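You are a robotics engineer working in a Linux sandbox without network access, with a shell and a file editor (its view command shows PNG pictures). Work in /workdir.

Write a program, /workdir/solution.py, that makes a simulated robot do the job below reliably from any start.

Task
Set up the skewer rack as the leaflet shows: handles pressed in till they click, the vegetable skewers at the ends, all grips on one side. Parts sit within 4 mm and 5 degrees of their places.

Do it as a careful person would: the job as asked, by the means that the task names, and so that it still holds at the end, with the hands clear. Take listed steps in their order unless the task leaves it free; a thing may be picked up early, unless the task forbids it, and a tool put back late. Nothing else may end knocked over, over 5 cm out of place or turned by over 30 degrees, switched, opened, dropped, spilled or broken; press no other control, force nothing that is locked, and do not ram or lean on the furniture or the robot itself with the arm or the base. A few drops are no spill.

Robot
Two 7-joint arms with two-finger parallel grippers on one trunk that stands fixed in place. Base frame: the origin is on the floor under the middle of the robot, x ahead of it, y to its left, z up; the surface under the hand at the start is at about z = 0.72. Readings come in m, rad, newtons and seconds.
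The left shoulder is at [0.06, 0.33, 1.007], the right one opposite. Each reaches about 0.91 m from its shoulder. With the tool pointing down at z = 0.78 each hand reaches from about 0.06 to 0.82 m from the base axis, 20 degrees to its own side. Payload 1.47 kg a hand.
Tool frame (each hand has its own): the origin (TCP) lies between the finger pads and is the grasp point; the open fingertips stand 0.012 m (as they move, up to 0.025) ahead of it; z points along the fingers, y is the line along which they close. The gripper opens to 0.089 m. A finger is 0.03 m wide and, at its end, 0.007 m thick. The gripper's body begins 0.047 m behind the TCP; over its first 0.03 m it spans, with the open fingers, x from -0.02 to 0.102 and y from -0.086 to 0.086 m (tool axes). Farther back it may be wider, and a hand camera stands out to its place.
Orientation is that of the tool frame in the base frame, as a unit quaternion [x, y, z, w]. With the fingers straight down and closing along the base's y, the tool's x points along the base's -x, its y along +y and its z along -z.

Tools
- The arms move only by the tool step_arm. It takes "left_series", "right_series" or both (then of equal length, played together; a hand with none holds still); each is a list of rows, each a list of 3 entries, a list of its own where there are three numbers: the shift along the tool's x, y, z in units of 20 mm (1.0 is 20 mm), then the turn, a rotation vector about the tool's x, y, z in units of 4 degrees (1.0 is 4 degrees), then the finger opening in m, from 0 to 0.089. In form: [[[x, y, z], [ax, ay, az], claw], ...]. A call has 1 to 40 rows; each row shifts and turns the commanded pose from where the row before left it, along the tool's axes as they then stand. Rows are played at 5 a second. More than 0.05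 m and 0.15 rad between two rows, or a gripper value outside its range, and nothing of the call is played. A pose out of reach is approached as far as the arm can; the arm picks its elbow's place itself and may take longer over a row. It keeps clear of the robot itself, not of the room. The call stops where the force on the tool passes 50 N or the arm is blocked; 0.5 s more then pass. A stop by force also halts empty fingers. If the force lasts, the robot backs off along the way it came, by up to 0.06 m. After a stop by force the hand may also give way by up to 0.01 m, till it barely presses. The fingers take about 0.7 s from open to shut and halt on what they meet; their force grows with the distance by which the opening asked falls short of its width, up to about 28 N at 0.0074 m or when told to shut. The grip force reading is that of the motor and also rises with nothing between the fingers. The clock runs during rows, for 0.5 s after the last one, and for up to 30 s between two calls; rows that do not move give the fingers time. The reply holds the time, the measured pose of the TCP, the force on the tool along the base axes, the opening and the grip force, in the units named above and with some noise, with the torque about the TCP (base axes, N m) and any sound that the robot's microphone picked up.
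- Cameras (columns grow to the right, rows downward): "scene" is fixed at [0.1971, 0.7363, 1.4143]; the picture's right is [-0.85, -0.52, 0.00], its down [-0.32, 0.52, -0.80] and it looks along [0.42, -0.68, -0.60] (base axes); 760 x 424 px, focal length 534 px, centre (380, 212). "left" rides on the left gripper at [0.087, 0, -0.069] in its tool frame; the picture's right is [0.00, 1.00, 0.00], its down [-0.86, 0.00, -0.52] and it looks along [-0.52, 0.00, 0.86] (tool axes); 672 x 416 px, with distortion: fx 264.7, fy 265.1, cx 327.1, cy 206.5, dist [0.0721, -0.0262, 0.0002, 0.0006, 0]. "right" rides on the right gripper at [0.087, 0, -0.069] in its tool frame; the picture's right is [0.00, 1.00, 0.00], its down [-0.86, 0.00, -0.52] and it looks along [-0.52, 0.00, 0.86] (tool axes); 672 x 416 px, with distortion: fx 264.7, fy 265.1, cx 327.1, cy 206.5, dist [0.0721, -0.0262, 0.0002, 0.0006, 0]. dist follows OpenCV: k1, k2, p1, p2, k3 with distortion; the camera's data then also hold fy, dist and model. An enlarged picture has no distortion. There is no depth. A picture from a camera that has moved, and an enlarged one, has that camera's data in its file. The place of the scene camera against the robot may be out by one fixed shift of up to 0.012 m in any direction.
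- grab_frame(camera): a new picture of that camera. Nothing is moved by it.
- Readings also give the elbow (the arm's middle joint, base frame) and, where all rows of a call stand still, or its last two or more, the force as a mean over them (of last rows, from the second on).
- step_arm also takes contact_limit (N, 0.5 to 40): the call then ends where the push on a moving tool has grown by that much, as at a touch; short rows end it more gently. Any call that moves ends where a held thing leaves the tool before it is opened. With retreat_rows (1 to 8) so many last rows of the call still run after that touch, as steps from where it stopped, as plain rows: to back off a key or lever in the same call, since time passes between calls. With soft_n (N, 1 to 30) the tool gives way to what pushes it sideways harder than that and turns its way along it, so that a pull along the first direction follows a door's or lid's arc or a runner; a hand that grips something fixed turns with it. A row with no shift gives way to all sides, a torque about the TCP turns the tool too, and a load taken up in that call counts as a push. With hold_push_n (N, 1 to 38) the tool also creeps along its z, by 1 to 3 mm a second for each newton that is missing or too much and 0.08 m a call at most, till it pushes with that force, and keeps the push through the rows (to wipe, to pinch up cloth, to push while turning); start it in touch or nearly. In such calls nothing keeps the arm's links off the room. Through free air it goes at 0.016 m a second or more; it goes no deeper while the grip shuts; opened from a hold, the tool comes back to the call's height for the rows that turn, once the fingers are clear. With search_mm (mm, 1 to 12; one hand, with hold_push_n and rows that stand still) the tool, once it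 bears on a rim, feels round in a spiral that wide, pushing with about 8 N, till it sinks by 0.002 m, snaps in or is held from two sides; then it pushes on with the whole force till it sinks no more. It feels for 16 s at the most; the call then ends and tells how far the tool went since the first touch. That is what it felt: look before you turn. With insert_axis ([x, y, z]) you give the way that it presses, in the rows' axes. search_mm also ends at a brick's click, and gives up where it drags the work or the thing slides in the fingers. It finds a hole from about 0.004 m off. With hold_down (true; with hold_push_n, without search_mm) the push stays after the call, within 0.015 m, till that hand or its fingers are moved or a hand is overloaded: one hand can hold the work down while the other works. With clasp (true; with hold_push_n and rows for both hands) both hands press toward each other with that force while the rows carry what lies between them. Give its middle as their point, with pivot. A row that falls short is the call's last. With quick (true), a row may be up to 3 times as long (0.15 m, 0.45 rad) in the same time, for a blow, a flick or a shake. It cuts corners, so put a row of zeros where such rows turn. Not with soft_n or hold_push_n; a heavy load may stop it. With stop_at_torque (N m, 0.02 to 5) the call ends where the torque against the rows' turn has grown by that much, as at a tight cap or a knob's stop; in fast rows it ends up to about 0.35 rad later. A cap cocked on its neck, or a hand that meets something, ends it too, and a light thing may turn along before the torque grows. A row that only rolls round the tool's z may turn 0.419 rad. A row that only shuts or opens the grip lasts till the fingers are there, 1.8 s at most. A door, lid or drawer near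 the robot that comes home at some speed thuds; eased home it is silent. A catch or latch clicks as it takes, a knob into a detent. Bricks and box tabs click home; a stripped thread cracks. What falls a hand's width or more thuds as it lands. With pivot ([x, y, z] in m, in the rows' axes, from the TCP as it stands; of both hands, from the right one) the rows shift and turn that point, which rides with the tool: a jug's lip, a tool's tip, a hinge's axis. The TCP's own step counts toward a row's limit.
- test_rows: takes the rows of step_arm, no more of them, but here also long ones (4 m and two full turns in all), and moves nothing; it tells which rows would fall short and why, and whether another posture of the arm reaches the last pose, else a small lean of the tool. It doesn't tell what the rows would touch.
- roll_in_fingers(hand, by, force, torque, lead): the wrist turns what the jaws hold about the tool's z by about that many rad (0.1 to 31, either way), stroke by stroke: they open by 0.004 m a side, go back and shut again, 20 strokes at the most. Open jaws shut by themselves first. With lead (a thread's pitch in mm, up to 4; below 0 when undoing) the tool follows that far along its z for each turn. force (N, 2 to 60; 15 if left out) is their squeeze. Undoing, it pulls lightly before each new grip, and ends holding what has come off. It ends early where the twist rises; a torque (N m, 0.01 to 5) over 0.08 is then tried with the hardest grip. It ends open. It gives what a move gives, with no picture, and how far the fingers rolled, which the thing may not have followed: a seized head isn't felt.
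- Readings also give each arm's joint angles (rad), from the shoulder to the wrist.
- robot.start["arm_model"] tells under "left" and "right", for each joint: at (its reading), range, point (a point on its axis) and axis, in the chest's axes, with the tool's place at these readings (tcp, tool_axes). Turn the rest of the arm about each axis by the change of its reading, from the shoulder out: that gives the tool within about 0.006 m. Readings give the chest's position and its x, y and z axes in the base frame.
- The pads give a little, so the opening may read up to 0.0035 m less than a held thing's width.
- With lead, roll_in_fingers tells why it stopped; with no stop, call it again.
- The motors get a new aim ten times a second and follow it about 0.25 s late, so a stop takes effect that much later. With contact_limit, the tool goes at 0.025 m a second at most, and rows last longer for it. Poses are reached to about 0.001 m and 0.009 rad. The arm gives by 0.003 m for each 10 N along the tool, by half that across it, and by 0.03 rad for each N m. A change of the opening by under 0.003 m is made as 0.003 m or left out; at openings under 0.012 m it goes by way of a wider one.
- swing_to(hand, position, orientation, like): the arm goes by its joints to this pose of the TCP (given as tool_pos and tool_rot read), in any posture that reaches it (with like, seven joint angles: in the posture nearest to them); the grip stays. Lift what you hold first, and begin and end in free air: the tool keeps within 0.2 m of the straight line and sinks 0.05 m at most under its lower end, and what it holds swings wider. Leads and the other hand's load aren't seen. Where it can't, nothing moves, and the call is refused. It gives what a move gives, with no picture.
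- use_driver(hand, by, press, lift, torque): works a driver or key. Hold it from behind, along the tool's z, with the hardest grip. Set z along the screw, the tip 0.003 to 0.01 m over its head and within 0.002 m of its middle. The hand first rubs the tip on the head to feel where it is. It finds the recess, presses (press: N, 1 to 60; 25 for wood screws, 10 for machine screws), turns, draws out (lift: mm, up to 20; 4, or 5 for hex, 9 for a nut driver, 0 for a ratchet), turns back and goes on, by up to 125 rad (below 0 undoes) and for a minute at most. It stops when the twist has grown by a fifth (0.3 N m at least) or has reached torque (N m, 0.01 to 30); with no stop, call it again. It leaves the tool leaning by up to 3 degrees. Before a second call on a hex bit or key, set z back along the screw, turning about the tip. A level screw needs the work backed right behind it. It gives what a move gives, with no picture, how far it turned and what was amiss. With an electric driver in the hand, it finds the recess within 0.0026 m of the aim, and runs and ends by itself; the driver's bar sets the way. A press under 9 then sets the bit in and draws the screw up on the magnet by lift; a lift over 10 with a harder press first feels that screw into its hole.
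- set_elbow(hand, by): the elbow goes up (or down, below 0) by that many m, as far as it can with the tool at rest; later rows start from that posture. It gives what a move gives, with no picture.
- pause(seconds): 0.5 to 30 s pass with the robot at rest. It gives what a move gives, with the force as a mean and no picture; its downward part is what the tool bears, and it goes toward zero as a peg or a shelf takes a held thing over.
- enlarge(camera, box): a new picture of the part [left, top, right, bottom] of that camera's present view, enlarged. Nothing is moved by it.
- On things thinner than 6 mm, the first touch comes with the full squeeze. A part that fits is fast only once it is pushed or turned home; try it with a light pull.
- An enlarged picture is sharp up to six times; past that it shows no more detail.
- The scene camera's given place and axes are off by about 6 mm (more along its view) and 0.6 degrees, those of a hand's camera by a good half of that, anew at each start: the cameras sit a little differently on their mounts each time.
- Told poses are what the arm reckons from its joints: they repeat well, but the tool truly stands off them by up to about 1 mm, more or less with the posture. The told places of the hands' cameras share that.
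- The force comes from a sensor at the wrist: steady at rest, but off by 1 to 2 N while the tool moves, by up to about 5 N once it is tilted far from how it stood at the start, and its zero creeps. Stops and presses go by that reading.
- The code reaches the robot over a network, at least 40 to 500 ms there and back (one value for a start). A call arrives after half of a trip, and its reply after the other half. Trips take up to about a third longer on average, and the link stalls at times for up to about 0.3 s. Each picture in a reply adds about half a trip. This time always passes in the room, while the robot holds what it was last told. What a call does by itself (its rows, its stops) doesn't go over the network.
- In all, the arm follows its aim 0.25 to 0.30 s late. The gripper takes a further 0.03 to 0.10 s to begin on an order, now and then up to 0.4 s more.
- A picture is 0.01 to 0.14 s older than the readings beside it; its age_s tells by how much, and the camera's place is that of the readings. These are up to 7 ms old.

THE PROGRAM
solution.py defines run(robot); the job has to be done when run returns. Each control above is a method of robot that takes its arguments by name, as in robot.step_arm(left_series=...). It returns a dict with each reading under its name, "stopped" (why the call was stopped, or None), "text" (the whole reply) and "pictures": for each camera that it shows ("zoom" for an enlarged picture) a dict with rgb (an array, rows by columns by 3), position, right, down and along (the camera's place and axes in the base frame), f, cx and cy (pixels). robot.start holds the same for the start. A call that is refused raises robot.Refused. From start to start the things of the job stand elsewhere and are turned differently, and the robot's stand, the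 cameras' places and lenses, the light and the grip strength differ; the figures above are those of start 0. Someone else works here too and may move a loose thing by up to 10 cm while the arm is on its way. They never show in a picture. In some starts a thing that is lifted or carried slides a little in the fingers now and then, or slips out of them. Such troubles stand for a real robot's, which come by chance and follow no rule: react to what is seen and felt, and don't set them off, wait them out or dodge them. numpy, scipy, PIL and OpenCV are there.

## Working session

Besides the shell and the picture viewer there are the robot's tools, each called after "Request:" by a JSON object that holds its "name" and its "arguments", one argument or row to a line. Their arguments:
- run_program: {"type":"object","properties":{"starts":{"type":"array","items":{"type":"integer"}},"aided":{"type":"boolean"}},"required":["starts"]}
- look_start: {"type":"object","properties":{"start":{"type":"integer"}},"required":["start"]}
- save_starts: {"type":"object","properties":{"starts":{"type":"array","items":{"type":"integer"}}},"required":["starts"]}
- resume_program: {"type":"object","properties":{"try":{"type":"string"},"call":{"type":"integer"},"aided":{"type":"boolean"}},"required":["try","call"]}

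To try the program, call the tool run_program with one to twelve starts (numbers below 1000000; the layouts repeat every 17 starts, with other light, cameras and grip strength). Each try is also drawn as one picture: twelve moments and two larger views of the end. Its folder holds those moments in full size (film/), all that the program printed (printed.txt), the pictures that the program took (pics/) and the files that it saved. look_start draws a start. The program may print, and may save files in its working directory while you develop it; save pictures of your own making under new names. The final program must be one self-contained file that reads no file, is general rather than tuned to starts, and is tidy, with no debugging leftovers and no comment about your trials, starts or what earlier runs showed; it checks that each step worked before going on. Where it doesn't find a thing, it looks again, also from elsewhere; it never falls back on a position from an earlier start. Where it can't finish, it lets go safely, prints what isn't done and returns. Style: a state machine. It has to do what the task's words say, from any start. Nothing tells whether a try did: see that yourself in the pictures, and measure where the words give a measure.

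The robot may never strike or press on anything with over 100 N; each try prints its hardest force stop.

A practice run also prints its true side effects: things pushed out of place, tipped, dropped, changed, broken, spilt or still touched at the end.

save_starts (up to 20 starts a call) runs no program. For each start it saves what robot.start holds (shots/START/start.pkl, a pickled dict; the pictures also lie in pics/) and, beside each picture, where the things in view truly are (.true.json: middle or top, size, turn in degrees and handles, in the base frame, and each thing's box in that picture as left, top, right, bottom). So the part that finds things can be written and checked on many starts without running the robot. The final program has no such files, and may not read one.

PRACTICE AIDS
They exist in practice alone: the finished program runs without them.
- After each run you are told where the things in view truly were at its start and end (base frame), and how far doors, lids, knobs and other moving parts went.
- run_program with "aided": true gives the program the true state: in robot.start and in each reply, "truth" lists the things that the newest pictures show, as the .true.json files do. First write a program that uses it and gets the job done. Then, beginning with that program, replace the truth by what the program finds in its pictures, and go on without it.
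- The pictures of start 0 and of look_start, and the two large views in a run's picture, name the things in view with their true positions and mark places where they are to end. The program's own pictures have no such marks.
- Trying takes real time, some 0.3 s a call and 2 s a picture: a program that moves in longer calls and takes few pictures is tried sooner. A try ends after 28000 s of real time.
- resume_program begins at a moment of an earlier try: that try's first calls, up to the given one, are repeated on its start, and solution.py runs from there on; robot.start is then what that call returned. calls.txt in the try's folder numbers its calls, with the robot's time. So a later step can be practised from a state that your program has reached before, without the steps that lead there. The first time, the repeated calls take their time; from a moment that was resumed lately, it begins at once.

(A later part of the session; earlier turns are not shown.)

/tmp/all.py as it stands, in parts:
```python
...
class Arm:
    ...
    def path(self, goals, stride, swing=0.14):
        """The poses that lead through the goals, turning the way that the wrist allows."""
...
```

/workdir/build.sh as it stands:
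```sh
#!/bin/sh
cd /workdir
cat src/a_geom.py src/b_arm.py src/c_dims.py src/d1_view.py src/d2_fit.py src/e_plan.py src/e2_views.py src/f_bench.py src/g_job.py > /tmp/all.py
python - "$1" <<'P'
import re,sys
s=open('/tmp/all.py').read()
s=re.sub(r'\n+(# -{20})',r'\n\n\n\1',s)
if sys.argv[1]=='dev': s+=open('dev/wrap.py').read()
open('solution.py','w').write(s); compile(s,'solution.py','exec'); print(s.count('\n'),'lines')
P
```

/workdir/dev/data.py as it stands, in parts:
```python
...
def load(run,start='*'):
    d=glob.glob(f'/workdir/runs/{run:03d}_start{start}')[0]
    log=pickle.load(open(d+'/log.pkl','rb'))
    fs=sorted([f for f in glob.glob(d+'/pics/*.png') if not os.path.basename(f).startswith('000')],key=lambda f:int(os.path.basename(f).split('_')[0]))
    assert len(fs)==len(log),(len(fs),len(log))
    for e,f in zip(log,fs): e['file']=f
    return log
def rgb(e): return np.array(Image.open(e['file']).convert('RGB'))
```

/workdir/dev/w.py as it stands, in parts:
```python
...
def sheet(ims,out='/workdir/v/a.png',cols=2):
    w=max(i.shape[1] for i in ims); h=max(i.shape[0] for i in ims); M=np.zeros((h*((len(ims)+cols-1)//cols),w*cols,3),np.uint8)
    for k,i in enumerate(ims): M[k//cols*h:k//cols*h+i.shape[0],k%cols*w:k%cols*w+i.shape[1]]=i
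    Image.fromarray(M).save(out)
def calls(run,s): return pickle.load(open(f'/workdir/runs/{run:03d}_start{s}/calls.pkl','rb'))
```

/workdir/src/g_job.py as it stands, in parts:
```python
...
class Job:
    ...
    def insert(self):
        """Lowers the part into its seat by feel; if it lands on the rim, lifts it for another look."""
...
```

```bash
cd /workdir && cat src/d1_view.py src/d2_fit.py
```

```text
# ------------------------------------------------------------------------------------- pictures

def doubt(shift, turn):
    """How far a pose may be off along and about its three axes, from millimetres and degrees."""
    return np.maximum(np.r_[np.ones(3) * shift / 1000, np.ones(3) * turn * DEG], 1e-6)


SURE = doubt(0, 0)


class Body:
    """A thing, where it is believed to be, and how far that may be off, turning about a pivot."""

    def __init__(self, model, frame, spread=SURE, pivot=(0, 0, 0)):
        self.model, self.pose, self.guess = model, frame, frame
        self.spread, self.pivot = spread, pose(*pivot)

    def corners(self):
        return apply(self.pose, self.model.corners)

    def points(self):
        return apply(self.pose, self.model.edges[:, :3])

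    def contains(self, points, margin):
        """Which of the points lie in one of its boxes, grown by the margin."""
        local, boxes = apply(inverse(self.pose), points)[:, None], self.model.boxes
        return ((local > boxes[:, 0] - margin) & (local < boxes[:, 1] + margin)).all(axis=2).any(axis=1)

    def departure(self):
        return between(self.guess @ self.pivot, self.pose @ self.pivot)

    def moved(self, vector):
        return self.pose @ self.pivot @ step(vector) @ inverse(self.pivot)

    def leverage(self, points, normals):
        """How far each kind of move carries the points along their normals."""
        local = inverse(self.pose @ self.pivot)
        normals = normals @ local[:3, :3].T
        return np.c_[normals, np.cross(apply(local, points), normals)]


def hidden(points, eye, bodies):
    """Which of the points lie behind a box of the bodies, seen from the eye."""
    result = np.zeros(len(points), bool)
    for body in bodies:
        local = inverse(body.pose)
        starts, end = apply(local, points)[:, None], apply(local, eye)
        rays = np.where(abs(end - starts) < 1e-9, 1e-9, end - starts)
        enter = (body.model.boxes[:, 0] + 0.0009 - starts) / rays
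        leave = (body.model.boxes[:, 1] - 0.0009 - starts) / rays
        first, last = np.minimum(enter, leave).max(axis=2), np.maximum(enter, leave).min(axis=2)
        result |= (np.maximum(first, 0) < np.minimum(last, 1)).any(axis=1)
    return result


def ramp(values, low, high):
    return np.clip((values - low) / (high - low), 0, 1)


def blurred(image, sigma):
    return cv2.GaussianBlur(image, (0, 0), sigma)


def rarity(directions):
    """Weights that add up to 1 and favour the rare ones among directions, given as complex numbers."""
    weights = 1 / (np.sum(np.outer(directions, directions.conj()).real ** 8, axis=1) + 0.1 * len(directions))
    return weights / max(weights.sum(), 1e-9)


def slopes(image):
    return np.dstack([cv2.Sobel(image, cv2.CV_32F, 1, 0), cv2.Sobel(image, cv2.CV_32F, 0, 1)]) / 8


def sample(image, pixels):
    """The image's values at a table of pixels; nothing outside it."""
    return np.atleast_3d(cv2.remap(image, pixels.astype(np.float32), None, cv2.INTER_LINEAR))


class View:
    """A picture without distortion, the camera that took it, and the hands that may be in the way."""

    def __init__(self, picture, mount, hands):
        self.told = np.eye(4)
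        self.told[:3, :3] = Rotation.from_matrix(np.c_[picture["right"], picture["down"], picture["along"]]).as_matrix()
        self.told[:3, 3] = picture["position"]
        self.mount, self.slip, self.hands = mount, Body(None, np.eye(4)), hands
        self.focal, self.centre = picture["f"], np.array([picture["cx"], picture["cy"]])
        self.rgb = blurred(np.asarray(picture["rgb"], np.float32) / 255, 0.7)
        self.size = np.array(self.rgb.shape[1::-1])
        total = self.rgb.sum(axis=2)
        self.darkness = -np.sqrt(total)
        self.warmth = 2 * (self.rgb[..., 0] - self.rgb[..., 2]) / (total + 0.25)
        self.slopes = np.dstack([slopes(self.warmth), slopes(self.darkness)])
        self.cache = {}

    @property
    def pose(self):
        """The told pose, corrected for how the camera sits and for how the arm stood."""
        return self.told @ self.mount.pose @ self.slip.pose

    def shift(self, seen, known):
        """Corrects the camera's pose so that a thing seen at one pose appears at the known one."""
        self.slip.pose = self.slip.pose @ inverse(self.pose) @ known @ inverse(seen) @ self.pose

    def project(self, points):
        """The pixels of the points, and the size of a pixel there."""
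        local = apply(inverse(self.pose), points)
        size = np.maximum(local[..., 2], 1e-3) / self.focal
        return local[..., :2] / size[..., None] + self.centre, size

    def shows(self, points, bodies):
        pixels, size = self.project(points)
        inside = ((pixels > 3) & (pixels < self.size - 4)).all(axis=1) & (size * self.focal > 0.02)
        inside[inside] = ~hidden(points[inside], self.pose[:3, 3], [*bodies, *self.hands])
        return inside

    def outline(self, body):
        """The points of a body's edges that face the right way, their outward normals, cues and scatters."""
        edges, turn = body.model.edges, body.pose[:3, :3].T
        axes, tangents = apply(body.pose, edges[:, :3]), edges[:, 3:6] @ turn
        across = np.cross(tangents, unit(self.pose[:3, 3] - axes))
        clear = np.tile(np.linalg.norm(across, axis=1) > 0.25, 2)
        edges, axes, normals = np.tile(edges, (2, 1)), np.tile(axes, (2, 1)), unit(np.vstack([across, -across]))
        keep = clear & (np.sum(normals * (edges[:, 6:9] @ turn), axis=1) > edges[:, 10] - 1e-3)
        return (axes + edges[:, 9:10] * normals)[keep], normals[keep], edges[keep, 11].astype(int), edges[keep, 12]

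    def directions(self, normals):
        """The normals of edges as they lie in the picture."""
        return unit(normals @ self.pose[:3, :2])

    def measure(self, body, bodies, reach):
        """Looks across a body's visible outline for the nearest clear edges.

        Gives the outline's points and normals, the edges' distances and clearness, and the noise.
        """
        outline = self.outline(body)
        points, normals, cues, scatter = (values[self.shows(outline[0], bodies)] for values in outline)
        if not len(points):
            return points, normals, scatter, scatter, scatter
        pixel = self.project(points)[1]
        noise = np.hypot(scatter, 0.5 * pixel)
        reach = np.maximum(reach, 3 * noise)
        count = int(np.clip(1.4 * np.max(reach / pixel), 6, 60))
        steps, stride = np.arange(-count - 1, count + 2), reach / count
        values = sample(self.slopes, self.project(points[:, None] + (stride[:, None] * steps)[..., None] * normals[:, None])[0])
        direction = self.directions(normals)[:, None]
        warmer, darker = -np.sum(values[..., :2] * direction, axis=2), -np.sum(values[..., 2:] * direction, axis=2)
        response = np.choose(cues[:, None], [np.hypot(warmer, darker), warmer, darker])
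        before, middle, after = response[:, :-2], response[:, 1:-1], response[:, 2:]
        peaks = np.where((middle >= before) & (middle > after), np.maximum(middle, 0), 0)
        best = np.arange(len(points)), np.argmax(np.sqrt(peaks) * np.exp(-(steps[1:-1] / count) ** 2), axis=1)
        fraction = (after - before)[best] / np.maximum(2 * (2 * middle - before - after)[best], 1e-9)
        distance = (steps[1:-1][best[1]] + np.clip(fraction, -0.5, 0.5)) * stride
        return points, normals, distance, ramp(peaks[best], 0.006, 0.025), noise

    def evidence(self, cue, blur):
        """A map of where a cue shows: an edge's direction, doubled if its sign is unknown, or a colour."""
        if (cue, blur) not in self.cache:
            if blur:
                found = blurred(self.evidence(cue, 0), blur) * (max(1, blur / 1.5) if cue < RED else 1)
            elif cue in COLOURS:
                hsv = cv2.cvtColor(self.rgb, cv2.COLOR_RGB2HSV)
                hsv[..., 0] = (hsv[..., 0] + 180) % 360 - 180
                (low, high), soft = np.array(COLOURS[cue], np.float32).T, np.array([4, 0.07, 0.07], np.float32)
                found = np.dstack([ramp(np.minimum(hsv - low, high - hsv) / soft, -1, 1).min(axis=2)] * 2)
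            else:
                warmer, darker = np.moveaxis(-self.slopes.view(np.complex64), 2, 0)
                found = [warmer ** 2 + darker ** 2, warmer, darker][cue]
                found = found / (abs(found) + [0.02 ** 2, 0.02, 0.02][cue])
                found = np.dstack([found.real, found.imag])
            self.cache[cue, blur] = found
        return self.cache[cue, blur]

    def witnesses(self, body, bodies, count):
        """Points of a body that the picture should show, their cues and weights, and the share in sight.

        An edge's weight holds its direction as a complex number. Rare directions and colours weigh more.
        """
        points, normals, cues, _ = self.outline(body)
        shown = np.flatnonzero(self.shows(points, bodies) if bodies else np.ones(len(points)))
        share = len(shown) / len(points)
        shown = shown[np.linspace(0, len(shown) - 1, min(count, len(shown))).astype(int)]
        directions = self.directions(normals[shown]) @ (1, 1j)
        patches = apply(body.pose, body.model.patches[:, :3])
        seen = self.shows(patches, [other for other in bodies if other is not body]) if bodies else slice(None)
        colours = body.model.patches[seen, 3].astype(int)
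        tints = 1 / (np.sum(colours[:, None] == colours, axis=1) + 2)
        tints *= 0.3 / max(tints.sum(), 0.6)
        directions *= np.where(cues[shown] == CONTRAST, directions, 1) * rarity(directions) * (1 - tints.sum())
        return np.vstack([points[shown], patches[seen]]), np.r_[cues[shown], colours], np.r_[directions, tints], share

    def likeness(self, body, bodies, frames, blur, count=120):
        """How well the picture shows a body at each of the frames near its pose, and the share in sight."""
        points, cues, weights, share = self.witnesses(body, bodies, count)
        points = np.c_[apply(inverse(body.pose), points), np.ones(len(points))]
        local = (inverse(self.pose) @ frames)[:, :3].astype(np.float32) @ points.T.astype(np.float32)
        pixels = np.moveaxis(self.focal * local[:, :2] / np.maximum(local[:, 2:], 1e-3), 1, 2) + self.centre.astype(np.float32)
        blur = np.clip(2.0 ** np.round(np.log2(blur / self.project(body.corners().mean(axis=0))[1])), 1, 16)
        scores = np.zeros(len(frames))
        for cue in np.unique(cues):
            values, weight = sample(self.evidence(cue, blur), pixels[:, cues == cue]), weights[cues == cue]
            size = abs(weight)
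            scores += np.minimum(values[..., 0] * (weight.real / size) + values[..., 1] * (weight.imag / size), 1) @ size
        return scores, share

    def agreement(self, body, bodies):
        """How closely a body's outline lies on the picture's edges; what is out of sight counts for little."""
        _, normals, distance, clearness, noise = self.measure(body, bodies, 0.003)
        closeness = rarity(self.directions(normals) @ (1, 1j)) @ (clearness * np.exp(-0.35 * (distance / noise) ** 2))
        scores, share = self.likeness(body, bodies, body.pose[None], 0.0005)
        return share * (0.6 * closeness + 0.4 * scores[0]) + (1 - share) * 0.22
# -------------------------------------------------------------------------------------- fitting

EDGE_KINSHIP = 8.0    # so many neighbouring points of an edge tell no more than one


def fit(views, bodies, others=(), reaches=(0.002, 0.001, 0.001), cameras=()):
    """Moves the bodies and cameras, within their doubts, till the outlines lie on the pictures' edges."""
    unknowns = [*bodies, *cameras]
    columns = {body: slice(6 * index, 6 * index + 6) for index, body in enumerate(unknowns)}
    spread = np.concatenate([body.spread for body in unknowns])
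    for reach in reaches:
        tables = []
        for view, body in itertools.product(views, bodies):
            points, normals, distance, clearness, noise = view.measure(body, [*bodies, *others], reach)
            rates = np.zeros((len(points), len(spread)))
            rates[:, columns[body]] = body.leverage(points, normals)
            for part in (view.mount, view.slip):
                if part in columns:
                    rates[:, columns[part]] = -Body(None, view.pose, pivot=part.pivot[:3, 3]).leverage(points, normals)
            tables.append((rates * spread, distance, clearness, noise))
        rates, distance, clearness, noise = map(np.concatenate, zip(*tables))
        departure = np.concatenate([body.departure() for body in unknowns]) / spread
        change = np.zeros(len(spread))
        for slack in reach * np.array([1.0, 0.5, 0.25, 0.12]):
            misfit = (distance - rates @ change) / np.maximum(1.5 * noise, slack)
            weights = clearness / (1 + misfit ** 2) ** 2 / noise ** 2 / EDGE_KINSHIP
            knowledge = rates.T @ (rates * weights[:, None]) + np.eye(len(spread))
            change = np.linalg.solve(knowledge, rates.T @ (weights * distance) - departure)
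        for body in unknowns:
            body.pose = body.moved((change * spread)[columns[body]])


def likeness(views, body, others, frames, blur):
    """How well the pictures together show a body at each of the frames, and how much of it they show."""
    scores, shares = zip(*(view.likeness(body, [body, *others], frames, blur) for view in views))
    return np.array(shares) @ np.array(scores) / max(sum(shares), 1e-9), max(shares)


def support(views, body, others=()):
    """How well the pictures bear out a body's pose; nothing if they show too little of it."""
    scores, share = likeness(views, body, others, body.pose[None], 0.0005)
    return scores[0] * ramp(share, 0.05, 0.15)


def home_in(views, body, others=()):
    """Tries poses all over a body's doubt, then ever closer around the best, and moves it to the very best."""
    random = np.random.default_rng(0)
    lever = np.linalg.norm(np.cross(body.model.corners[:, None] - body.pivot[:3, 3], np.eye(3)), axis=2).max(axis=0)
    moves = np.vstack([np.zeros(6), random.normal(size=(1200, 6)) * body.spread])
    for blur in (0.003, 0.002, 0.001, 0.0007):
        scores = likeness(views, body, others, body.moved(moves), blur)[0] - 0.004 * np.sum((moves / body.spread) ** 2, axis=1)
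        best = moves[np.argsort(-scores)[:30]]
        jitter = np.minimum(body.spread, blur / np.r_[1.5, 1.5, 1.5, lever])
        moves = np.vstack([best, np.repeat(best, 20, axis=0) + random.normal(size=(600, 6)) * jitter])
    body.pose = body.moved(best[0])


def sweep(views, model, attitudes, centre, radius, count, heights=(0.0,), grain=0.006):
    """The poses around a centre at which the pictures best show a thing in one of the attitudes, best first."""
    line, found, best = np.arange(-radius, radius, grain), [], []
    offsets = np.array([(x, y, z, 0, 0, 0) for x in line for y in line for z in heights if np.hypot(x, y) < radius])
    shifts = step(offsets[np.any([view.shows(offsets[:, :3] + (*centre[:2], TABLE), []) for view in views], axis=0)])
    for attitude in attitudes if len(shifts) else ():
        corners = apply(attitude, model.corners)
        middle, period = corners.mean(axis=0) * (1, 1, 0), model.period if attitude[2, 2] > 0.99 else 2 * np.pi
        for yaw in np.arange(0, period, 1.5 * grain / np.linalg.norm((corners - middle)[:, :2], axis=1).max()):
            body = Body(model, pose(*centre[:2], TABLE, yaw) @ shifted(attitude, -middle))
            frames = shifts @ body.pose
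            scores = sum(view.likeness(body, [], frames, grain / 1.2, count=60)[0] for view in views)
            found += [(scores[index], frames[index].copy()) for index in np.argsort(-scores)[:8 * count]]
    for _, frame in sorted(found, key=lambda entry: -entry[0]):
        if len(best) < count and all(gap(model, frame, other) > 4.2 * grain for other in best):
            best.append(frame)
    return best


def gap(model, first, second):
    """How far the corners of a thing lie apart at most between two of its poses."""
    return np.linalg.norm(apply(first, model.corners) - apply(second, model.corners), axis=1).max()


def refine(views, model, frame, spread, others=(), pivot=(0, 0, 0)):
    """The body near a frame that fits the pictures best, and how well they bear it out."""
    body = Body(model, frame, spread, pivot)
    home_in(views, body, others)
    fit(views, [body], others)
    return body, support(views, body, others)


def credit(views, body, others, twins):
    """How well the pictures bear out a body; less if it sinks into others, nothing if it overlays a twin."""
    points = body.points()
    if any(twin.contains(points, 0.002).mean() > 0.35 for twin in twins):
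        return 0.0
    sunk = np.any([points[:, 2] < TABLE - 0.002] + [other.contains(points, -0.001) for other in others], axis=0)
    return np.mean([view.agreement(body, [body, *others]) for view in views]) - 0.5 * sunk.mean()


def likeliest(views, model, frames, shake, others, twins):
    """Refines the frames, then shaken copies of the best; gives the body with the most credit, and that credit."""
    random, found = np.random.default_rng(0), []
    for _ in range(4):
        for frame in frames:
            body = refine(views, model, frame, np.minimum(doubt(4, (7, 7, 4)), 2 * shake), others, model.middle)[0]
            found.append((body, credit(views, body, others, twins)))
        found.sort(key=lambda entry: -entry[1])
        best = []
        for body, _ in found:
            if len(best) < 3 and all(gap(model, body.pose, other) > 0.02 for other in best):
                best.append(body.pose)
        frames = [Body(model, frame, pivot=random.choice(model.edges)[:3]).moved(random.normal(size=6) * shake * (turn > 0))
                  for frame in best for turn in range(8)]
    return found[0]


def turned_like(frame, example, model):
    """Of the poses at which a thing looks the same, the one that points the way of the example."""
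    return frame @ pose(yaw=np.pi) if model.period == np.pi and frame[:3, 0] @ example[:3, 0] < 0 else frame
```

```bash
cd /workdir && cat dev/wrap.py dev/mkdrop.sh dev/w.py; ls dev runs
```

```text
# ---- development wrapper
import pickle, time, traceback, sys, contextlib, os
cv2.setNumThreads(1)
np.set_printoptions(precision=1, suppress=True, linewidth=220)
_NAMES={'base':'rack base','pan':'drip pan','rail':'notched rail','handle':'rack handle','lamb':'lamb skewer','vegetable':'vegetable skewer','holder':'rail holder'}
_C={'base':[0,0,.011],'pan':[0,0,.013],'rail':[0,0,.03],'handle':[0,0,.038],'lamb':[.091,0,0],'vegetable':[.091,0,0],'holder':[0,0,.01]}
class _Tap:
    def __init__(s,r): s._r=r; s.start=r.start; s.Refused=r.Refused; s.calls=[]; s.t=0; s.truth=[]; s.rep=None
    def __getattr__(s,n):
        def f(**k):
            rep=getattr(s._r,n)(**k); s.rep=rep; s.t=rep.get('t',s.t); s.calls.append((n,k,{a:b for a,b in rep.items() if a not in('pictures','truth')}))
            if rep.get('heard') and rep['heard']!='snap': print('      heard',rep['heard'],'t',s.t)
            if rep.get('stopped') and 'as was asked' not in rep['stopped']: print('      STOPPED',rep['stopped'],'t',s.t,'call',len(s.calls),[rep[a+'_tool_pos'] for a in('left','right') if a+'_series' in k])
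            return rep
        return f
def _off(tap,kind,P,truth=None):
    c=[(length(apply(P,_C[kind])-t['centre']),i,t) for i,t in enumerate(tap.truth if truth is None else truth) if _NAMES[kind] in t['name']]
    if not c: return 'no truth'
    t=min(c)[2]; y=t['yaw']*DEG+(np.pi/2 if kind in('handle','lamb','vegetable') else 0)
    return 'err %s yaw %.1f tilt %.1f/%s'%((apply(P,_C[kind])-t['centre'])@P[:3,:3]*1e3,np.degrees(near_angle(2*(heading(P)-y))/2),np.degrees(np.arccos(min(1,P[2,2]))),t['tilt'])
def _judge(tap,job):
    if 'truth' not in tap.start or job.bench.base is None: return
    seen={}
    for arm in job.bench.arms:
        try: job.bench.look_down(arm,job.bench.base[:3,3],0.36,0.0); seen.update({(t['name'],tuple(t['centre'])):t for t in tap.truth})
        except Exception as e: print('judge',e)
        job.bench.park(arm)
    T=list(seen.values()); b=[t for t in T if 'rack base' in t['name']][0]; y=heading(job.bench.base); yt=y+near_angle(2*(b['yaw']*DEG-y))/2
    B=pose(*b['centre'][:2],TABLE,np.clip(y,yt-0.5*DEG,yt+0.5*DEG)); out=[]; ok=True
    for kind,seats in job.steps:
        P=B@seats[0]; c=[(length(apply(P,_C[kind])-t['centre']),i,t) for i,t in enumerate(T) if _NAMES[kind] in t['name']]
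        if not c: out.append(kind[0]+'?'); ok=False; continue
        d,_,t=min(c); a=np.degrees(near_angle(2*(t['yaw']*DEG+(np.pi/2 if kind in('handle','lamb','vegetable') else 0)-heading(P)))/2)
        ok&=d<0.004 and np.hypot(a,t['tilt'])<5
        out.append('%s%.1f'%(kind[0],d*1e3 if kind not in SKEWERS else np.copysign(d*1e3,(t['centre']-apply(P,_C[kind]))@P[:3,0]))+('/%.0f/%d'%(a,t['tilt']) if abs(a)>1.6 or t['tilt']>1 else ''))
    print('JUDGE','ok' if ok else 'BAD',' '.join(out))
def run(robot):
    g=globals(); tap=_Tap(robot); log=tap.log=[]; scores=[]
    look0=Bench.look; refine0=refine; measure0=Job.measure; track0=Bench.track; search0=Bench.search; survey0=Bench.survey; sits0=Job.sits
    def look(self,arm,points=None):
        v=look0(self,arm,points); rep=tap.rep; tap.truth=rep.get('truth',[]); P=job.part
        log.append(dict(tag=job.now,side=arm.side,cam={k:x for k,x in rep['pictures']['zoom'].items() if k!='rgb'},tools={a.side:(a.pose.copy(),a.width) for a in self.arms},truth=tap.truth,base=self.base,holder=self.holder,
            mounts={a.side:m.pose for a,m in self.mounts.items()},parts=[(p.kind,p.pose,p.slot,p.seat) for p in self.parts],kind=P and P.kind,part=P and P.pose,held=job.held,seat=job.seat,last_seen=job.last_seen,worker=job.worker and job.worker.side,t=tap.t,call=len(tap.calls)))
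        return v
    recover0=Job.recover
    def recover1(self):
        if self.held is not None and not self.is_holding() and 'truth' in robot.start:
            tap.pause(seconds=1.0); seen={}
            for cam in ('left','right','scene'):
                rep=tap.grab_frame(camera=cam); log.append(dict(tag='drop',side=cam,cam={k:x for k,x in rep['pictures'][cam].items() if k!='rgb'},truth=rep['truth'],tools={a.side:(a.pose.copy(),a.width) for a in self.bench.arms}))
                for t in rep['truth']:
                    if _NAMES[self.part.kind] in t['name']: seen[tuple(t['centre'])]=t
            print('    DROP',self.part.kind,'from',np.round(self.part.pose[:3,3],3).tolist(),'tool',self.worker.pose[:3,3].round(3).tolist(),[(t['centre'],t['yaw'],t['tilt']) for t in seen.values()])
        return recover0(self)
    Job.recover=recover1
    def refine1(*a,**k): r=refine0(*a,**k); scores.append(round(float(r[1]),2)); return r
    def track(self,view,kind,*a,**k):
        scores.clear(); P=track0(self,view,kind,*a,**k); print('    #%d track'%(len(log)-1),kind,scores,'NONE' if P is None else _off(tap,kind,P)); return P
    def search(self,kind,*a,**k):
        scores.clear()
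        try: r=search0(self,kind,*a,**k)
        except Setback: print('    #%d search'%(len(log)-1),kind,scores,'NONE'); raise
        print('    #%d search'%(len(log)-1),kind,scores,[_off(tap,kind,P) for P in r] or 'NONE'); return r
    fingers0=Bench.sight_fingers
    def fingers(self,arm):
        scores.clear(); fingers0(self,arm); print('    fingers',arm.side,scores,between(np.eye(4),self.mounts[arm].pose)[:3]*1e3)
    Bench.sight_fingers=fingers
    def survey(self,arms):
        v=survey0(self,arms); print('    surveyed',_off(tap,'base',self.base),'slips',[round(length(x.slip.departure()/POSTURE_DOUBT),1) for x in v],'sup %.2f'%support(v,Body(MODELS['base'],self.base),self.rack())); return v
    likeliest0=likeliest
    def likeliest1(*a):
        t0=time.process_time(); b,s=likeliest0(*a); k=job.part.kind; print('    #%d likeliest %.2f'%(len(log)-3,s),_off(tap,k,b.pose,sum((e['truth'] for e in log[-3:]),[])),'cpu %.0f'%time.process_time()); log[-1]['found']=b.pose; return b,s
    g['likeliest']=likeliest1
    def sits(self,kind,seat,body):
        r=sits0(self,kind,seat,body)
        if self.now=='survey': print('    sits',kind,r,scores[-1:],between(self.bench.base@seat,body.pose)*np.r_[[1e3]*3,[1/DEG]*3],_off(tap,kind,body.pose))
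        return r
    def measure(self,part):
        s=measure0(self,part); tr=log[-1]['truth']+log[-2]['truth']
        print('    #%d measure %.2f moved'%(len(log)-2,s),part.departure()*np.r_[[1e3]*3,[1/DEG]*3],_off(tap,self.part.kind,part.pose,tr),'| base',_off(tap,'base',self.bench.base,tr)[:30]); return s
    Bench.look=look; g['refine']=refine1; Job.measure=measure; Bench.track=track; Bench.search=search; Bench.survey=survey; Job.sits=sits
    for name in 'seek reach hand_over calibrate choose survey make_room approach grasp carry align insert press let_go check recover give_up finish'.split()+[n for n in g.get('_MORE',[])]:
        def wrap(f,name=name):
            def state(self):
                self.now=name
                if name not in('choose','align','let_go','check','carry'): print('%s%s t=%.0f call %d'%('' if name in('approach','seek','survey','make_room','finish','recover','give_up') else '  ',name,tap.t,len(tap.calls)),self.part.kind if name in('approach','seek') else '')
                r=f(self); w=self.worker
                if name=='approach' and r.__name__=='grasp': print('    ',w.side,'hold pitch/roll',np.degrees(np.arcsin(self.hold[:2,2])),_off(tap,self.part.kind,self.part.pose))
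                if name=='reach': print('    ',w.side,'relay',bool(self.relay),'hold',self.hold[:3,3]*1e3,self.hold[:3,2],'tilt %.0f'%np.degrees(np.arccos(-w.pose[2,2])))
                if name in('grasp','hand_over'): print('     width',w.width)
                if name=='carry' and r.__name__=='survey': print('carry: base moved?')
                if name in('insert','press'): print('     height %.1f'%(self.height()*1e3),'push',self.push(),'->',r.__name__)
                return r
            state.__name__=name; return state
        setattr(Job,name,wrap(getattr(Job,name)))
    with open('out.txt','w',buffering=1) as fh, contextlib.redirect_stdout(fh):
        job=Job(tap); job.now='start'
        try:
            if '_inject' in g: _inject(job,tap)
            job.run(); job.now='judge'; _judge(tap,job)
        except Exception: traceback.print_exc(file=sys.stdout); print('CRASH',tap.calls[-1][2].get('text','')[:300])
        print('cpu %.0f'%time.process_time())
    pickle.dump(log,open('log.pkl','wb')); pickle.dump(tap.calls,open('calls.pkl','wb'))
#!/bin/sh
cd /workdir; ./build.sh dev; sed "s/__DROPS__/$1/; s/__SEED__/$2/; s/__RANGE__/$3/; s/__STOP__/$4/g" dev/inj_drop.py >> solution.py; python -c "compile(open('solution.py').read(),'s','exec')"
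# helpers for logs of the state machine
import sys,glob,os,pickle,types; sys.path.insert(0,'/workdir/dev')
from data import *
for f in sorted(glob.glob('/workdir/src/*.py')): exec(compile(open(f).read(),f,'exec'))
cv2.setNumThreads(1)
np.set_printoptions(precision=1,suppress=True,linewidth=200)
MM=np.r_[[1e3]*3,[1/DEG]*3]
NAMES={'base':'rack base','pan':'drip pan','rail':'notched rail','handle':'rack handle','lamb':'lamb skewer','vegetable':'vegetable skewer','holder':'rail holder'}
CEN={'base':[0,0,.011],'pan':[0,0,.013],'rail':[0,0,.03],'handle':[0,0,.038],'lamb':[.091,0,0],'vegetable':[.091,0,0],'holder':[0,0,.01]}
def tnear(truth,kind,P):
    c=[(length(apply(P,CEN[kind])-t['centre']),i,t) for i,t in enumerate(truth) if NAMES[kind] in t['name']]
    if not c: return None
    t=min(c)[2]; y=t['yaw']*DEG+(np.pi/2 if kind in('handle','lamb','vegetable') else 0); y=heading(P)+near_angle(2*(y-heading(P)))/2
    return pose(*t['centre'],y)@pose(*-np.array(CEN[kind]))
def off(truth,kind,P):
    T=tnear(truth,kind,P)
    return None if T is None else np.r_[(apply(P,CEN[kind])-apply(T,CEN[kind]))@T[:3,:3],between(T,P)[3:]]*MM
def mkview(e):
    pic=dict(e['cam']); pic['rgb']=im=rgb(e)
    v=View(pic,Body(None,e['mounts'][e['side']]),[Body(hand_model(w,s!=e['side']),P) for s,(P,w) in e['tools'].items()]); v.raw=im; v.e=e; return v
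_st=pickle.load(open('/workdir/shots/0/start.pkl','rb'))
def mkbench(e):
    b=Bench(types.SimpleNamespace(start=_st)); b.base,b.holder=e['base'],e['holder']; b.parts=[Part(*p) for p in e['parts']]
    for a in b.arms: a.pose,a.width=e['tools'][a.side]
    return b
def draw(v,bodies,others=(),S=1.5,crop=None):
    im=cv2.resize(v.raw,None,fx=S,fy=S,interpolation=cv2.INTER_CUBIC).copy()
    for b in bodies:
        P,N,C,_=v.outline(b); ok=v.shows(P,list(bodies)+list(others))
        uv=(v.project(P)[0]+0.5)*S-0.5
        for p,c in zip(uv[ok],C[ok]): cv2.circle(im,tuple(np.round(p*8).astype(int)),9,[(255,255,0),(0,255,255),(0,255,0)][c],-1,cv2.LINE_AA,3)
    if crop is not None:
        uv=v.project(crop)[0]*S; lo=np.clip(uv.min(0)-25,0,None).astype(int); hi=(uv.max(0)+25).astype(int); im=im[lo[1]:hi[1],lo[0]:hi[0]]
    return im
def sheet(ims,out='/workdir/v/a.png',cols=2):
    w=max(i.shape[1] for i in ims); h=max(i.shape[0] for i in ims); M=np.zeros((h*((len(ims)+cols-1)//cols),w*cols,3),np.uint8)
    for k,i in enumerate(ims): M[k//cols*h:k//cols*h+i.shape[0],k%cols*w:k%cols*w+i.shape[1]]=i
    Image.fromarray(M).save(out)
def calls(run,s): return pickle.load(open(f'/workdir/runs/{run:03d}_start{s}/calls.pkl','rb'))
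dev:
b1.py
b2.py
b3.py
c1.py
col.py
d1.py
d2.py
d3.py
d4.py
data.py
f1.py
f2.py
f3.py
h1.py
h2.py
h3.py
hb.py
he10.npy
inj_data.py
inj_drop.py
k1.py
k2.py
lay.py
lib0.py
lint.py
m1.py
m2.py
m3.py
m4.py
m5.py
mb.py
meas.py
mkdrop.sh
mounts.pkl
odd.py
p1.py
p2.py
post.py
proto.py
q1.py
r1.py
rec.py
s1.py
s2.py
sub.py
t.py
v1.py
v2.py
v3.py
v4.py
vis.py
w.py
wrap.py

runs:
002_start0
003_start10
004_start10
005_start10
006_start5
007_start11
008_start11
009_start14
009_start18
009_start21
009_start9
010_start17
010_start19
010_start20
010_start22
010_start23
010_start24
010_start25
010_start27
010_start29
010_start30
010_start32
010_start33
011_start0
011_start5
012_start0
012_start5
013_start14
013_start20
013_start21
013_start24
013_start35
013_start36
013_start40
013_start42
013_start43
013_start44
013_start45
013_start46
014_start35
014_start36
014_start45
014_start47
014_start48
014_start49
014_start50
014_start51
014_start56
014_start63
015_start3
016_start52
016_start53
016_start54
016_start55
016_start57
016_start58
016_start59
016_start60
016_start61
016_start62
016_start64
016_start65
017_start57
018_start52
018_start54
018_start55
018_start57
018_start58
018_start59
018_start60
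018_start61
019_start55
019_start57
019_start60
019_start61
```

```bash
cd /workdir && cat dev/inj_drop.py; grep -l -i "left the fingers\|has left\|held thing" runs/0{10,13,14,16}_*/out.txt; grep -h -i -B3 -A3 "DROP\|left the fingers" runs/016_start64/out.txt | cut -c1-260 | head -30
```

```text
# ---- drop injection
import random as _rnd
_DROPS=__DROPS__
def _inject(job,tap):
    rng=_rnd.Random(int(tap.start['left_tool_pos'][0]*1e4+tap.start['right_tool_pos'][1]*1e4)+__SEED__)
    carry0=Job.carry; done=[]
    def carry(self):
        part=self.part
        if part.kind not in _DROPS or part in done or sum(p.kind==part.kind for p in done)>=_DROPS[part.kind]: return carry0(self)
        done.append(part); self.now='carry'; w=self.worker
        self.post_watcher(); w.go(raised(w.pose,0.03),stride=0.015)
        rows=w.rows(w.route(self.aim())[:-1],0.03); n=len(rows); u=rng.uniform(*__RANGE__)
        if u<0.85:
            k=max(1,int(n*u/0.85)); rows=rows[:k+2]
            for r in rows[k:]: r[2]=self.handling.thickness+0.012
            w.opening=self.handling.thickness+0.012; w.play(rows)
        else:
            w.play(rows); w.go(self.aim(self.handling.mouth+HOVER)); w.grip(self.handling.thickness+0.012)
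        tap.pause(seconds=1.0)
        raise Setback('INJECTED u %.2f'%u)
    Job.carry=carry
    if __STOP__:
        choose0=Job.choose
        def choose(self):
            return self.finish if self.todo and self.todo[0][0]==__STOP__ else choose0(self)
        Job.choose=choose
runs/016_start53/out.txt
runs/016_start64/out.txt
      STOPPED stopped in row 7 (left hand): the held thing left the tool; the commanded pose is now the measured one t 140.4 call 84 [[0.6701, 0.352, 0.8837]]
carry: the left arm stopped: stopped in row 7 (left hand): the held thing left the tool; the commanded pose is now the measured one
recover t=140 call 84 
    DROP rail from [0.697, 0.384, 0.726] tool [0.67, 0.352, 0.884] [([0.566, 0.02, 0.758], -139.0, 0), ([0.695, 0.384, 0.756], -98.0, 4)]
survey t=145 call 90 
    #30 search base [0.75, 0.74, 0.73, 0.75] ['err [-1.2 -0.7  0.5] yaw -0.4 tilt 0.2/0']
    #31 track base [0.73] err [-0.3 -0.  -0.2] yaw -0.2 tilt 0.2/0
```

```bash
cd /workdir && cat dev/data.py dev/rec.py dev/odd.py | cut -c1-220; ls runs/019_start55 runs/019_start55/film | head -30
```

```text
import pickle,glob,re,os,numpy as np
from PIL import Image
def load(run,start='*'):
    d=glob.glob(f'/workdir/runs/{run:03d}_start{start}')[0]
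    log=pickle.load(open(d+'/log.pkl','rb'))
    fs=sorted([f for f in glob.glob(d+'/pics/*.png') if not os.path.basename(f).startswith('000')],key=lambda f:int(os.path.basename(f).split('_')[0]))
    assert len(fs)==len(log),(len(fs),len(log))
    for e,f in zip(log,fs): e['file']=f
    return log
def rgb(e): return np.array(Image.open(e['file']).convert('RGB'))
import sys,glob,re
run=int(sys.argv[1]); starts=sys.argv[2:] or ['*']
for s in starts:
  for d in sorted(glob.glob(f'/workdir/runs/{run:03d}_start{s}'),key=lambda d:int(d.split('start')[1])):
    print('==',d.split('_')[-1]); last=None; on=False
    for l in open(d+'/out.txt').read().split('\n'):
        l=re.sub(r'\s+',' ',l).strip().replace('[ ','[')
        if l.startswith('seek t'): on=True
        if l.startswith('approach t'): on=False
        if 'DROP' in l: continue
        if re.match(r'\w+: |Not in|CRASH|Trace|File|\w+Error|JUDGE',l) or any(w in l for w in('STOPPED','NONE',' False ')) or on and (any(w in l for w in('likeliest','relay','width','seek t','-> ','heard'))):
            if l!=last: print(' ',re.sub('; the commanded.* t ',' t ',l)[:150]); last=l
import sys,glob,re
run=int(sys.argv[1]); starts=sys.argv[2:] or ['*']
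for s in starts:
  for d in sorted(glob.glob(f'/workdir/runs/{run:03d}_start{s}'),key=lambda d:int(d.split('start')[1])):
    L=open(d+'/out.txt').read().split('\n'); print('==',d.split('_')[-1]); kind=''; prev=''; last=None
    for l in L:
        if l.startswith('approach t'):
            again=prev.startswith('    #') and 'track' in prev; kind=l.split()[-1]
            if again: print('   re-approach',kind,prev.strip()[:120])
        elif re.match(r'\w+: |Not in|CRASH|Trace|  File|\w+Error|JUDGE',l) or any(w in l for w in('heard','STOPPED','DROP','NONE','-> align',' False ')):
            if l!=last: print('  ',kind,l.strip()[:230]); last=l
        elif 'measure' in l:
            m=re.search(r'measure ([\d.-]+) moved \[(.*?)\] (?:err \[(.*?)\] yaw ([\d.-]+))?',l); mv=[float(x) for x in m[2].split()]; er=[float(x) for x in (m[3] or '0').split()]
            if float(m[1])<0.42 or max(map(abs,er))>2.7 or max(map(abs,mv[:3]))>3.5 or (max(map(abs,mv[3:]))>(6 if kind in('pan','lamb','vegetable') else 4.5)): print('  ',kind,l.strip()[:140])
        prev=l
runs/019_start55:
calls.pkl
calls.txt
film
film.png
log.pkl
out.txt
pics
printed.txt
solution.py

runs/019_start55/film:
00_0s.png
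01_39s.png
02_66s.png
03_99s.png
04_136s.png
05_259s.png
06_321s.png
07_534s.png
08_693s.png
09_977s.png
10_1160s.png
11_1293s.png
```

```bash
cd /workdir && grep -h -i "DROP\|left the\|held thing" runs/016_start53/out.txt runs/010_*/out.txt runs/013_*/out.txt runs/014_*/out.txt| cut -c1-260 | head; grep -l "held thing" runs/*/calls.txt runs/*/printed.txt 2>/dev/null | head -20; for s in 55 57 60 61; do echo == $s; grep -h "DROP" runs/019_start$s/out.txt | cut -c1-250; done
```

```text
      STOPPED stopped in row 14 (right hand): the held thing left the tool; the commanded pose is now the measured one t 390.6 call 206 [[0.5165, -0.0778, 0.8546]]
carry: the right arm stopped: stopped in row 14 (right hand): the held thing left the tool; the commanded pose is now the measured one
    DROP lamb from [0.558, -0.298, 0.737] tool [0.516, -0.078, 0.855] [([0.592, -0.021, 0.778], -32.0, 0), ([0.581, -0.168, 0.732], 102.0, 180), ([0.654, -0.418, 0.737], -88.0, 0), ([0.65, -0.336, 0.737], -87.0, 0)]
runs/009_start21/printed.txt
== 55
    DROP pan from [0.772, 0.437, 0.72] tool [0.63, 0.141, 0.865] [([0.64, 0.219, 0.733], 8.0, 0)]
    DROP rail from [0.538, 0.313, 0.726] tool [0.54, -0.04, 0.885] [([0.488, 0.335, 0.756], -113.0, 0), ([0.56, -0.084, 0.721], -169.0, 90)]
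== 57
    DROP pan from [0.758, 0.349, 0.72] tool [0.699, 0.34, 0.863] [([0.75, 0.352, 0.733], -123.0, 0)]
    DROP rail from [0.496, 0.32, 0.726] tool [0.556, 0.141, 0.886] [([0.583, 0.231, 0.739], -48.0, 66), ([0.542, 0.353, 0.756], -54.0, 0)]
== 60
    DROP pan from [0.875, 0.314, 0.72] tool [0.809, 0.282, 0.888] [([0.83, 0.264, 0.733], -172.0, 0)]
    DROP rail from [0.549, 0.281, 0.726] tool [0.704, -0.002, 0.888] [([0.755, 0.047, 0.721], -86.0, 90), ([0.6, 0.302, 0.756], -69.0, 0)]
== 61
    DROP pan from [0.8, 0.238, 0.72] tool [0.717, 0.223, 0.864] [([0.795, 0.235, 0.733], -92.0, 0)]
    DROP rail from [0.594, 0.273, 0.726] tool [0.58, 0.211, 0.885] [([0.62, 0.257, 0.741], -84.0, 90), ([0.653, 0.279, 0.756], -84.0, 4)]
```

```bash
cd /workdir && grep -n -A14 "held thing" runs/016_start53/out.txt | cut -c1-200 | head -40
```

```text
101:      STOPPED stopped in row 14 (right hand): the held thing left the tool; the commanded pose is now the measured one t 390.6 call 206 [[0.5165, -0.0778, 0.8546]]
102:carry: the right arm stopped: stopped in row 14 (right hand): the held thing left the tool; the commanded pose is now the measured one
103-recover t=391 call 206 
104-    DROP lamb from [0.558, -0.298, 0.737] tool [0.516, -0.078, 0.855] [([0.592, -0.021, 0.778], -32.0, 0), ([0.581, -0.168, 0.732], 102.0, 180), ([0.654, -0.418, 0.737], -88.0, 0), ([0.65, -0.336,
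105-survey t=397 call 212 
106-    #63 search base [0.56, 0.42, 0.26, 0.58] ['err [ 0.  -0.2 -0.5] yaw 0.2 tilt 0.3/0']
107-    #64 track base [0.62, 0.6, 0.49, 0.43] err [ 0.7 -1.3 -1.2] yaw 0.3 tilt 0.4/0
108-    #65 track base [0.64] err [ 1.2 -0.3  0. ] yaw 0.4 tilt 0.2/0
109-    #66 track base [0.63] err [ 0.8 -0.8 -0.1] yaw 0.4 tilt 0.2/0
110-    surveyed err [ 0.9 -0.8  0. ] yaw 0.5 tilt 0.0/0 slips [0.4, 0.6, 0.5] sup 0.77
111-    sits lamb True 0.66 [ 0.4  2.4  1.9 -0.4  0.  -1. ] err [0.7 1.3 1.9] yaw 0.5 tilt 0.4/0
112-approach t=428 call 222 lamb
113-    #67 track lamb [0.71] err [-0.8  0.8 -0.1] yaw 0.2 tilt 0.2/0
114-    #68 track lamb [0.68] err [-0.1  0.6 -0.5] yaw 0.3 tilt 0.1/0
115-     right hold pitch/roll [ 0. -0.] err [ 0.   0.9 -0. ] yaw 0.4 tilt 0.0/0
116-  grasp t=435 call 226 
```

```bash
cd /workdir && for s in 61 55; do echo == $s; awk '/DROP rail/{on=1} on' runs/019_start$s/out.txt | grep -v "track base\|surveyed\|search base\|sits\|DROP" | sed 's/  */ /g; s/; the commanded.* t / t /' | cut -c1-150 | head -26; done
```

```text
== 61
survey t=268 call 116 
seek t=293 call 125 rail
 #46 likeliest 0.42 err [-0.5 5.1 -3.1] yaw 0.2 tilt 6.7/4 cpu 107
 #49 likeliest 0.39 err [-0.5 1.5 -1.1] yaw 0.3 tilt 5.3/4 cpu 136
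 #52 likeliest 0.42 err [-1. 11.5 -2.6] yaw 0.0 tilt 21.1/4 cpu 156
 #55 likeliest 0.41 err [ 0.8 -1.7 -0.7] yaw 0.3 tilt 5.4/4 cpu 183
 reach t=424 call 149 
 left relay False hold [-0. -0. 56.] [ 0. 0. -1.] tilt 5
 grasp t=457 call 151 
 width 0.0027
align: the base is not where it was
recover t=486 call 164 
survey t=486 call 164 
 STOPPED stopped in row 18 (right hand): the arm was blocked (hand on the other arm) t 530.7 call 179 [[0.5488, 0.2344, 1.0116]]
survey: the right arm stopped: stopped in row 18 (right hand): the arm was blocked (hand on the other arm); the commanded pose is now the measured one
recover t=531 call 179 
survey t=531 call 179 
 STOPPED stopped in row 18 (right hand): the arm was blocked (hand on the other arm) t 567.8 call 194 [[0.5485, 0.2347, 1.011]]
survey: the right arm stopped: stopped in row 18 (right hand): the arm was blocked (hand on the other arm); the commanded pose is now the measured one
recover t=568 call 194 
survey t=568 call 194 
 STOPPED stopped in row 18 (right hand): the arm was blocked (hand on the other arm) t 605.2 call 209 [[0.5475, 0.2355, 1.0123]]
survey: the right arm stopped: stopped in row 18 (right hand): the arm was blocked (hand on the other arm); the commanded pose is now the measured one
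recover t=605 call 209 
survey t=605 call 209 
 STOPPED stopped in row 18 (right hand): the arm was blocked (hand on the other arm) t 642.0 call 224 [[0.5485, 0.2347, 1.0109]]
== 55
survey t=288 call 117 
seek t=313 call 126 rail
 #46 likeliest 0.70 err [-0.8 0.9 0.6] yaw 0.0 tilt 89.0/90 cpu 112
 #49 likeliest 0.58 err [-1.1 1.4 -0.7] yaw -0.1 tilt 89.3/90 cpu 141
 reach t=374 call 140 
 left relay True hold [-30. 13.5 30. ] [ 0. -1. 0.] tilt 1
 grasp t=417 call 143 
grasp: the fingers met something above the rail
recover t=420 call 145 
survey t=422 call 147 
seek t=442 call 155 rail
 #56 likeliest 0.72 err [-1.4 2.1 -1.3] yaw -0.1 tilt 88.6/90 cpu 164
 #59 likeliest 0.71 err [-1.4 1.8 -1.2] yaw -0.1 tilt 88.5/90 cpu 194
 reach t=497 call 168 
 left relay True hold [30. 13.5 30. ] [ 0. -1. 0.] tilt 2
 grasp t=541 call 171 
grasp: the fingers met something above the rail
recover t=544 call 173 
survey t=546 call 175 
seek t=565 call 183 rail
 #66 likeliest 0.71 err [-1.3 2.1 -1.2] yaw -0.0 tilt 89.1/90 cpu 216
 #69 likeliest 0.70 err [-1.5 1.8 -1.2] yaw -0.1 tilt 88.9/90 cpu 245
 reach t=620 call 196 
 left relay True hold [-30. 13.5 30. ] [ 0. -1. 0.] tilt 1
 grasp t=663 call 199 
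grasp: the fingers met something above the rail
```

```bash
cd /workdir && cat > /tmp/a.py <<'E'
import pickle,sys,numpy as np
def show(run,s,a,b,side='left'):
    C=pickle.load(open(f'/workdir/runs/{run:03d}_start{s}/calls.pkl','rb'))
    for i in range(a,b):
        n,k,r=C[i]
        if n!='step_arm' or side+'_series' not in k: continue
        print(i+1,len(k[side+'_series']),r[side+'_tool_pos'],'F',r.get(side+'_mean force',r[side+'_wrist_force']),'T',r[side+'_ft_torque'],'w',r[side+'_width'],(r['stopped'] or '')[:40],r.get('heard') or '')
if __name__=='__main__': show(*map(int,sys.argv[1:5]),*sys.argv[5:])
E
python /tmp/a.py 19 61 149 164; echo; python /tmp/a.py 19 55 141 147; echo; grep -n "grasp t" runs/016_start52/out.txt | head -4
```

```text
150 7 [0.6571, 0.279, 0.8733] F [-0.5, -0.3, -0.2] T [0.03, -0.06, 0.0] w 0.0235  
151 14 [0.6563, 0.2792, 0.8128] F [0.0, 0.1, -0.2] T [-0.02, 0.01, 0.01] w 0.0235  
152 2 [0.6569, 0.2781, 0.8131] F [-0.1, 0.2, -0.2] T [-0.04, -0.01, 0.0] w 0.0235  
153 8 [0.6537, 0.2785, 0.7812] F [-0.3, 0.0, -0.5] T [-0.02, -0.04, 0.0] w 0.0235  
154 1 [0.6539, 0.2784, 0.7812] F [0.07, 0.32, -0.3] T [-0.04, -0.12, -0.17] w 0.0032  
155 6 [0.6543, 0.2792, 0.8112] F [0.2, 0.3, -9.3] T [0.05, -0.32, 0.0] w 0.0027  
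156 28 [0.5257, 0.3314, 0.9862] F [0.0, -0.4, -9.0] T [-0.04, 0.34, 0.0] w 0.0027  
159 15 [0.5235, -0.0348, 0.8828] F [-0.1, 0.1, -2.9] T [-0.02, -0.01, 0.0] w 0.0027  
161 16 [0.5217, -0.0363, 0.8094] F [-0.2, 0.0, -3.0] T [-0.01, -0.04, 0.0] w 0.0027  
162 1 [0.5217, -0.0365, 0.8098] F [-0.24, -0.14, -3.02] T [0.03, -0.03, 0.0] w 0.0027  

142 15 [0.5286, -0.0885, 0.8282] F [-0.6, 1.1, 0.6] T [-0.18, -0.1, -0.02] w 0.0755  
143 14 [0.5295, -0.089, 0.7681] F [-0.6, 0.8, 0.8] T [-0.15, -0.1, -0.01] w 0.0755  
144 2 [0.5298, -0.0887, 0.7686] F [-0.7, 0.6, 0.7] T [-0.11, -0.11, -0.02] w 0.0755  
145 8 [0.5296, -0.0895, 0.7593] F [-0.8, 0.9, 1.4] T [-0.11, -0.07, 0.0] w 0.076 stopped in row 5 (left hand): the force  
146 1 [0.5296, -0.0895, 0.7594] F [-0.8, 1.03, 1.29] T [-0.15, -0.09, 0.0] w 0.076  
147 4 [0.5296, -0.0889, 0.8694] F [-0.4, 1.1, 0.4] T [-0.19, -0.07, -0.02] w 0.0755  

17:  grasp t=57 call 24 
29:  grasp t=94 call 50 
40:  grasp t=132 call 74 
51:  grasp t=167 call 99 
```

```bash
cd /workdir && cat > /tmp/b.py <<'E'
import sys; sys.path.insert(0,'/workdir/dev')
from w import *
ims=[]
for s in (55,57,60,61):
    L=load(19,s); idx=[i for i,e in enumerate(L) if e['tag']=='seek' and e.get('kind')=='rail'][:3]
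    print(s,idx,L[idx[0]]['last_seen']*1e3)
    for i in idx: ims.append(cv2.resize(rgb(L[i]),(504,312),interpolation=cv2.INTER_AREA))
sheet(ims,cols=3)
E
python /tmp/b.py
```

```text
55 [46, 47, 48] [539.7 -39.7 858.7]
57 [51, 52, 53] [555.4 141.3 859.3]
60 [51, 52, 53] [704.   -5.5 858.2]
61 [46, 47, 48] [580.1 212.  858.5]
```

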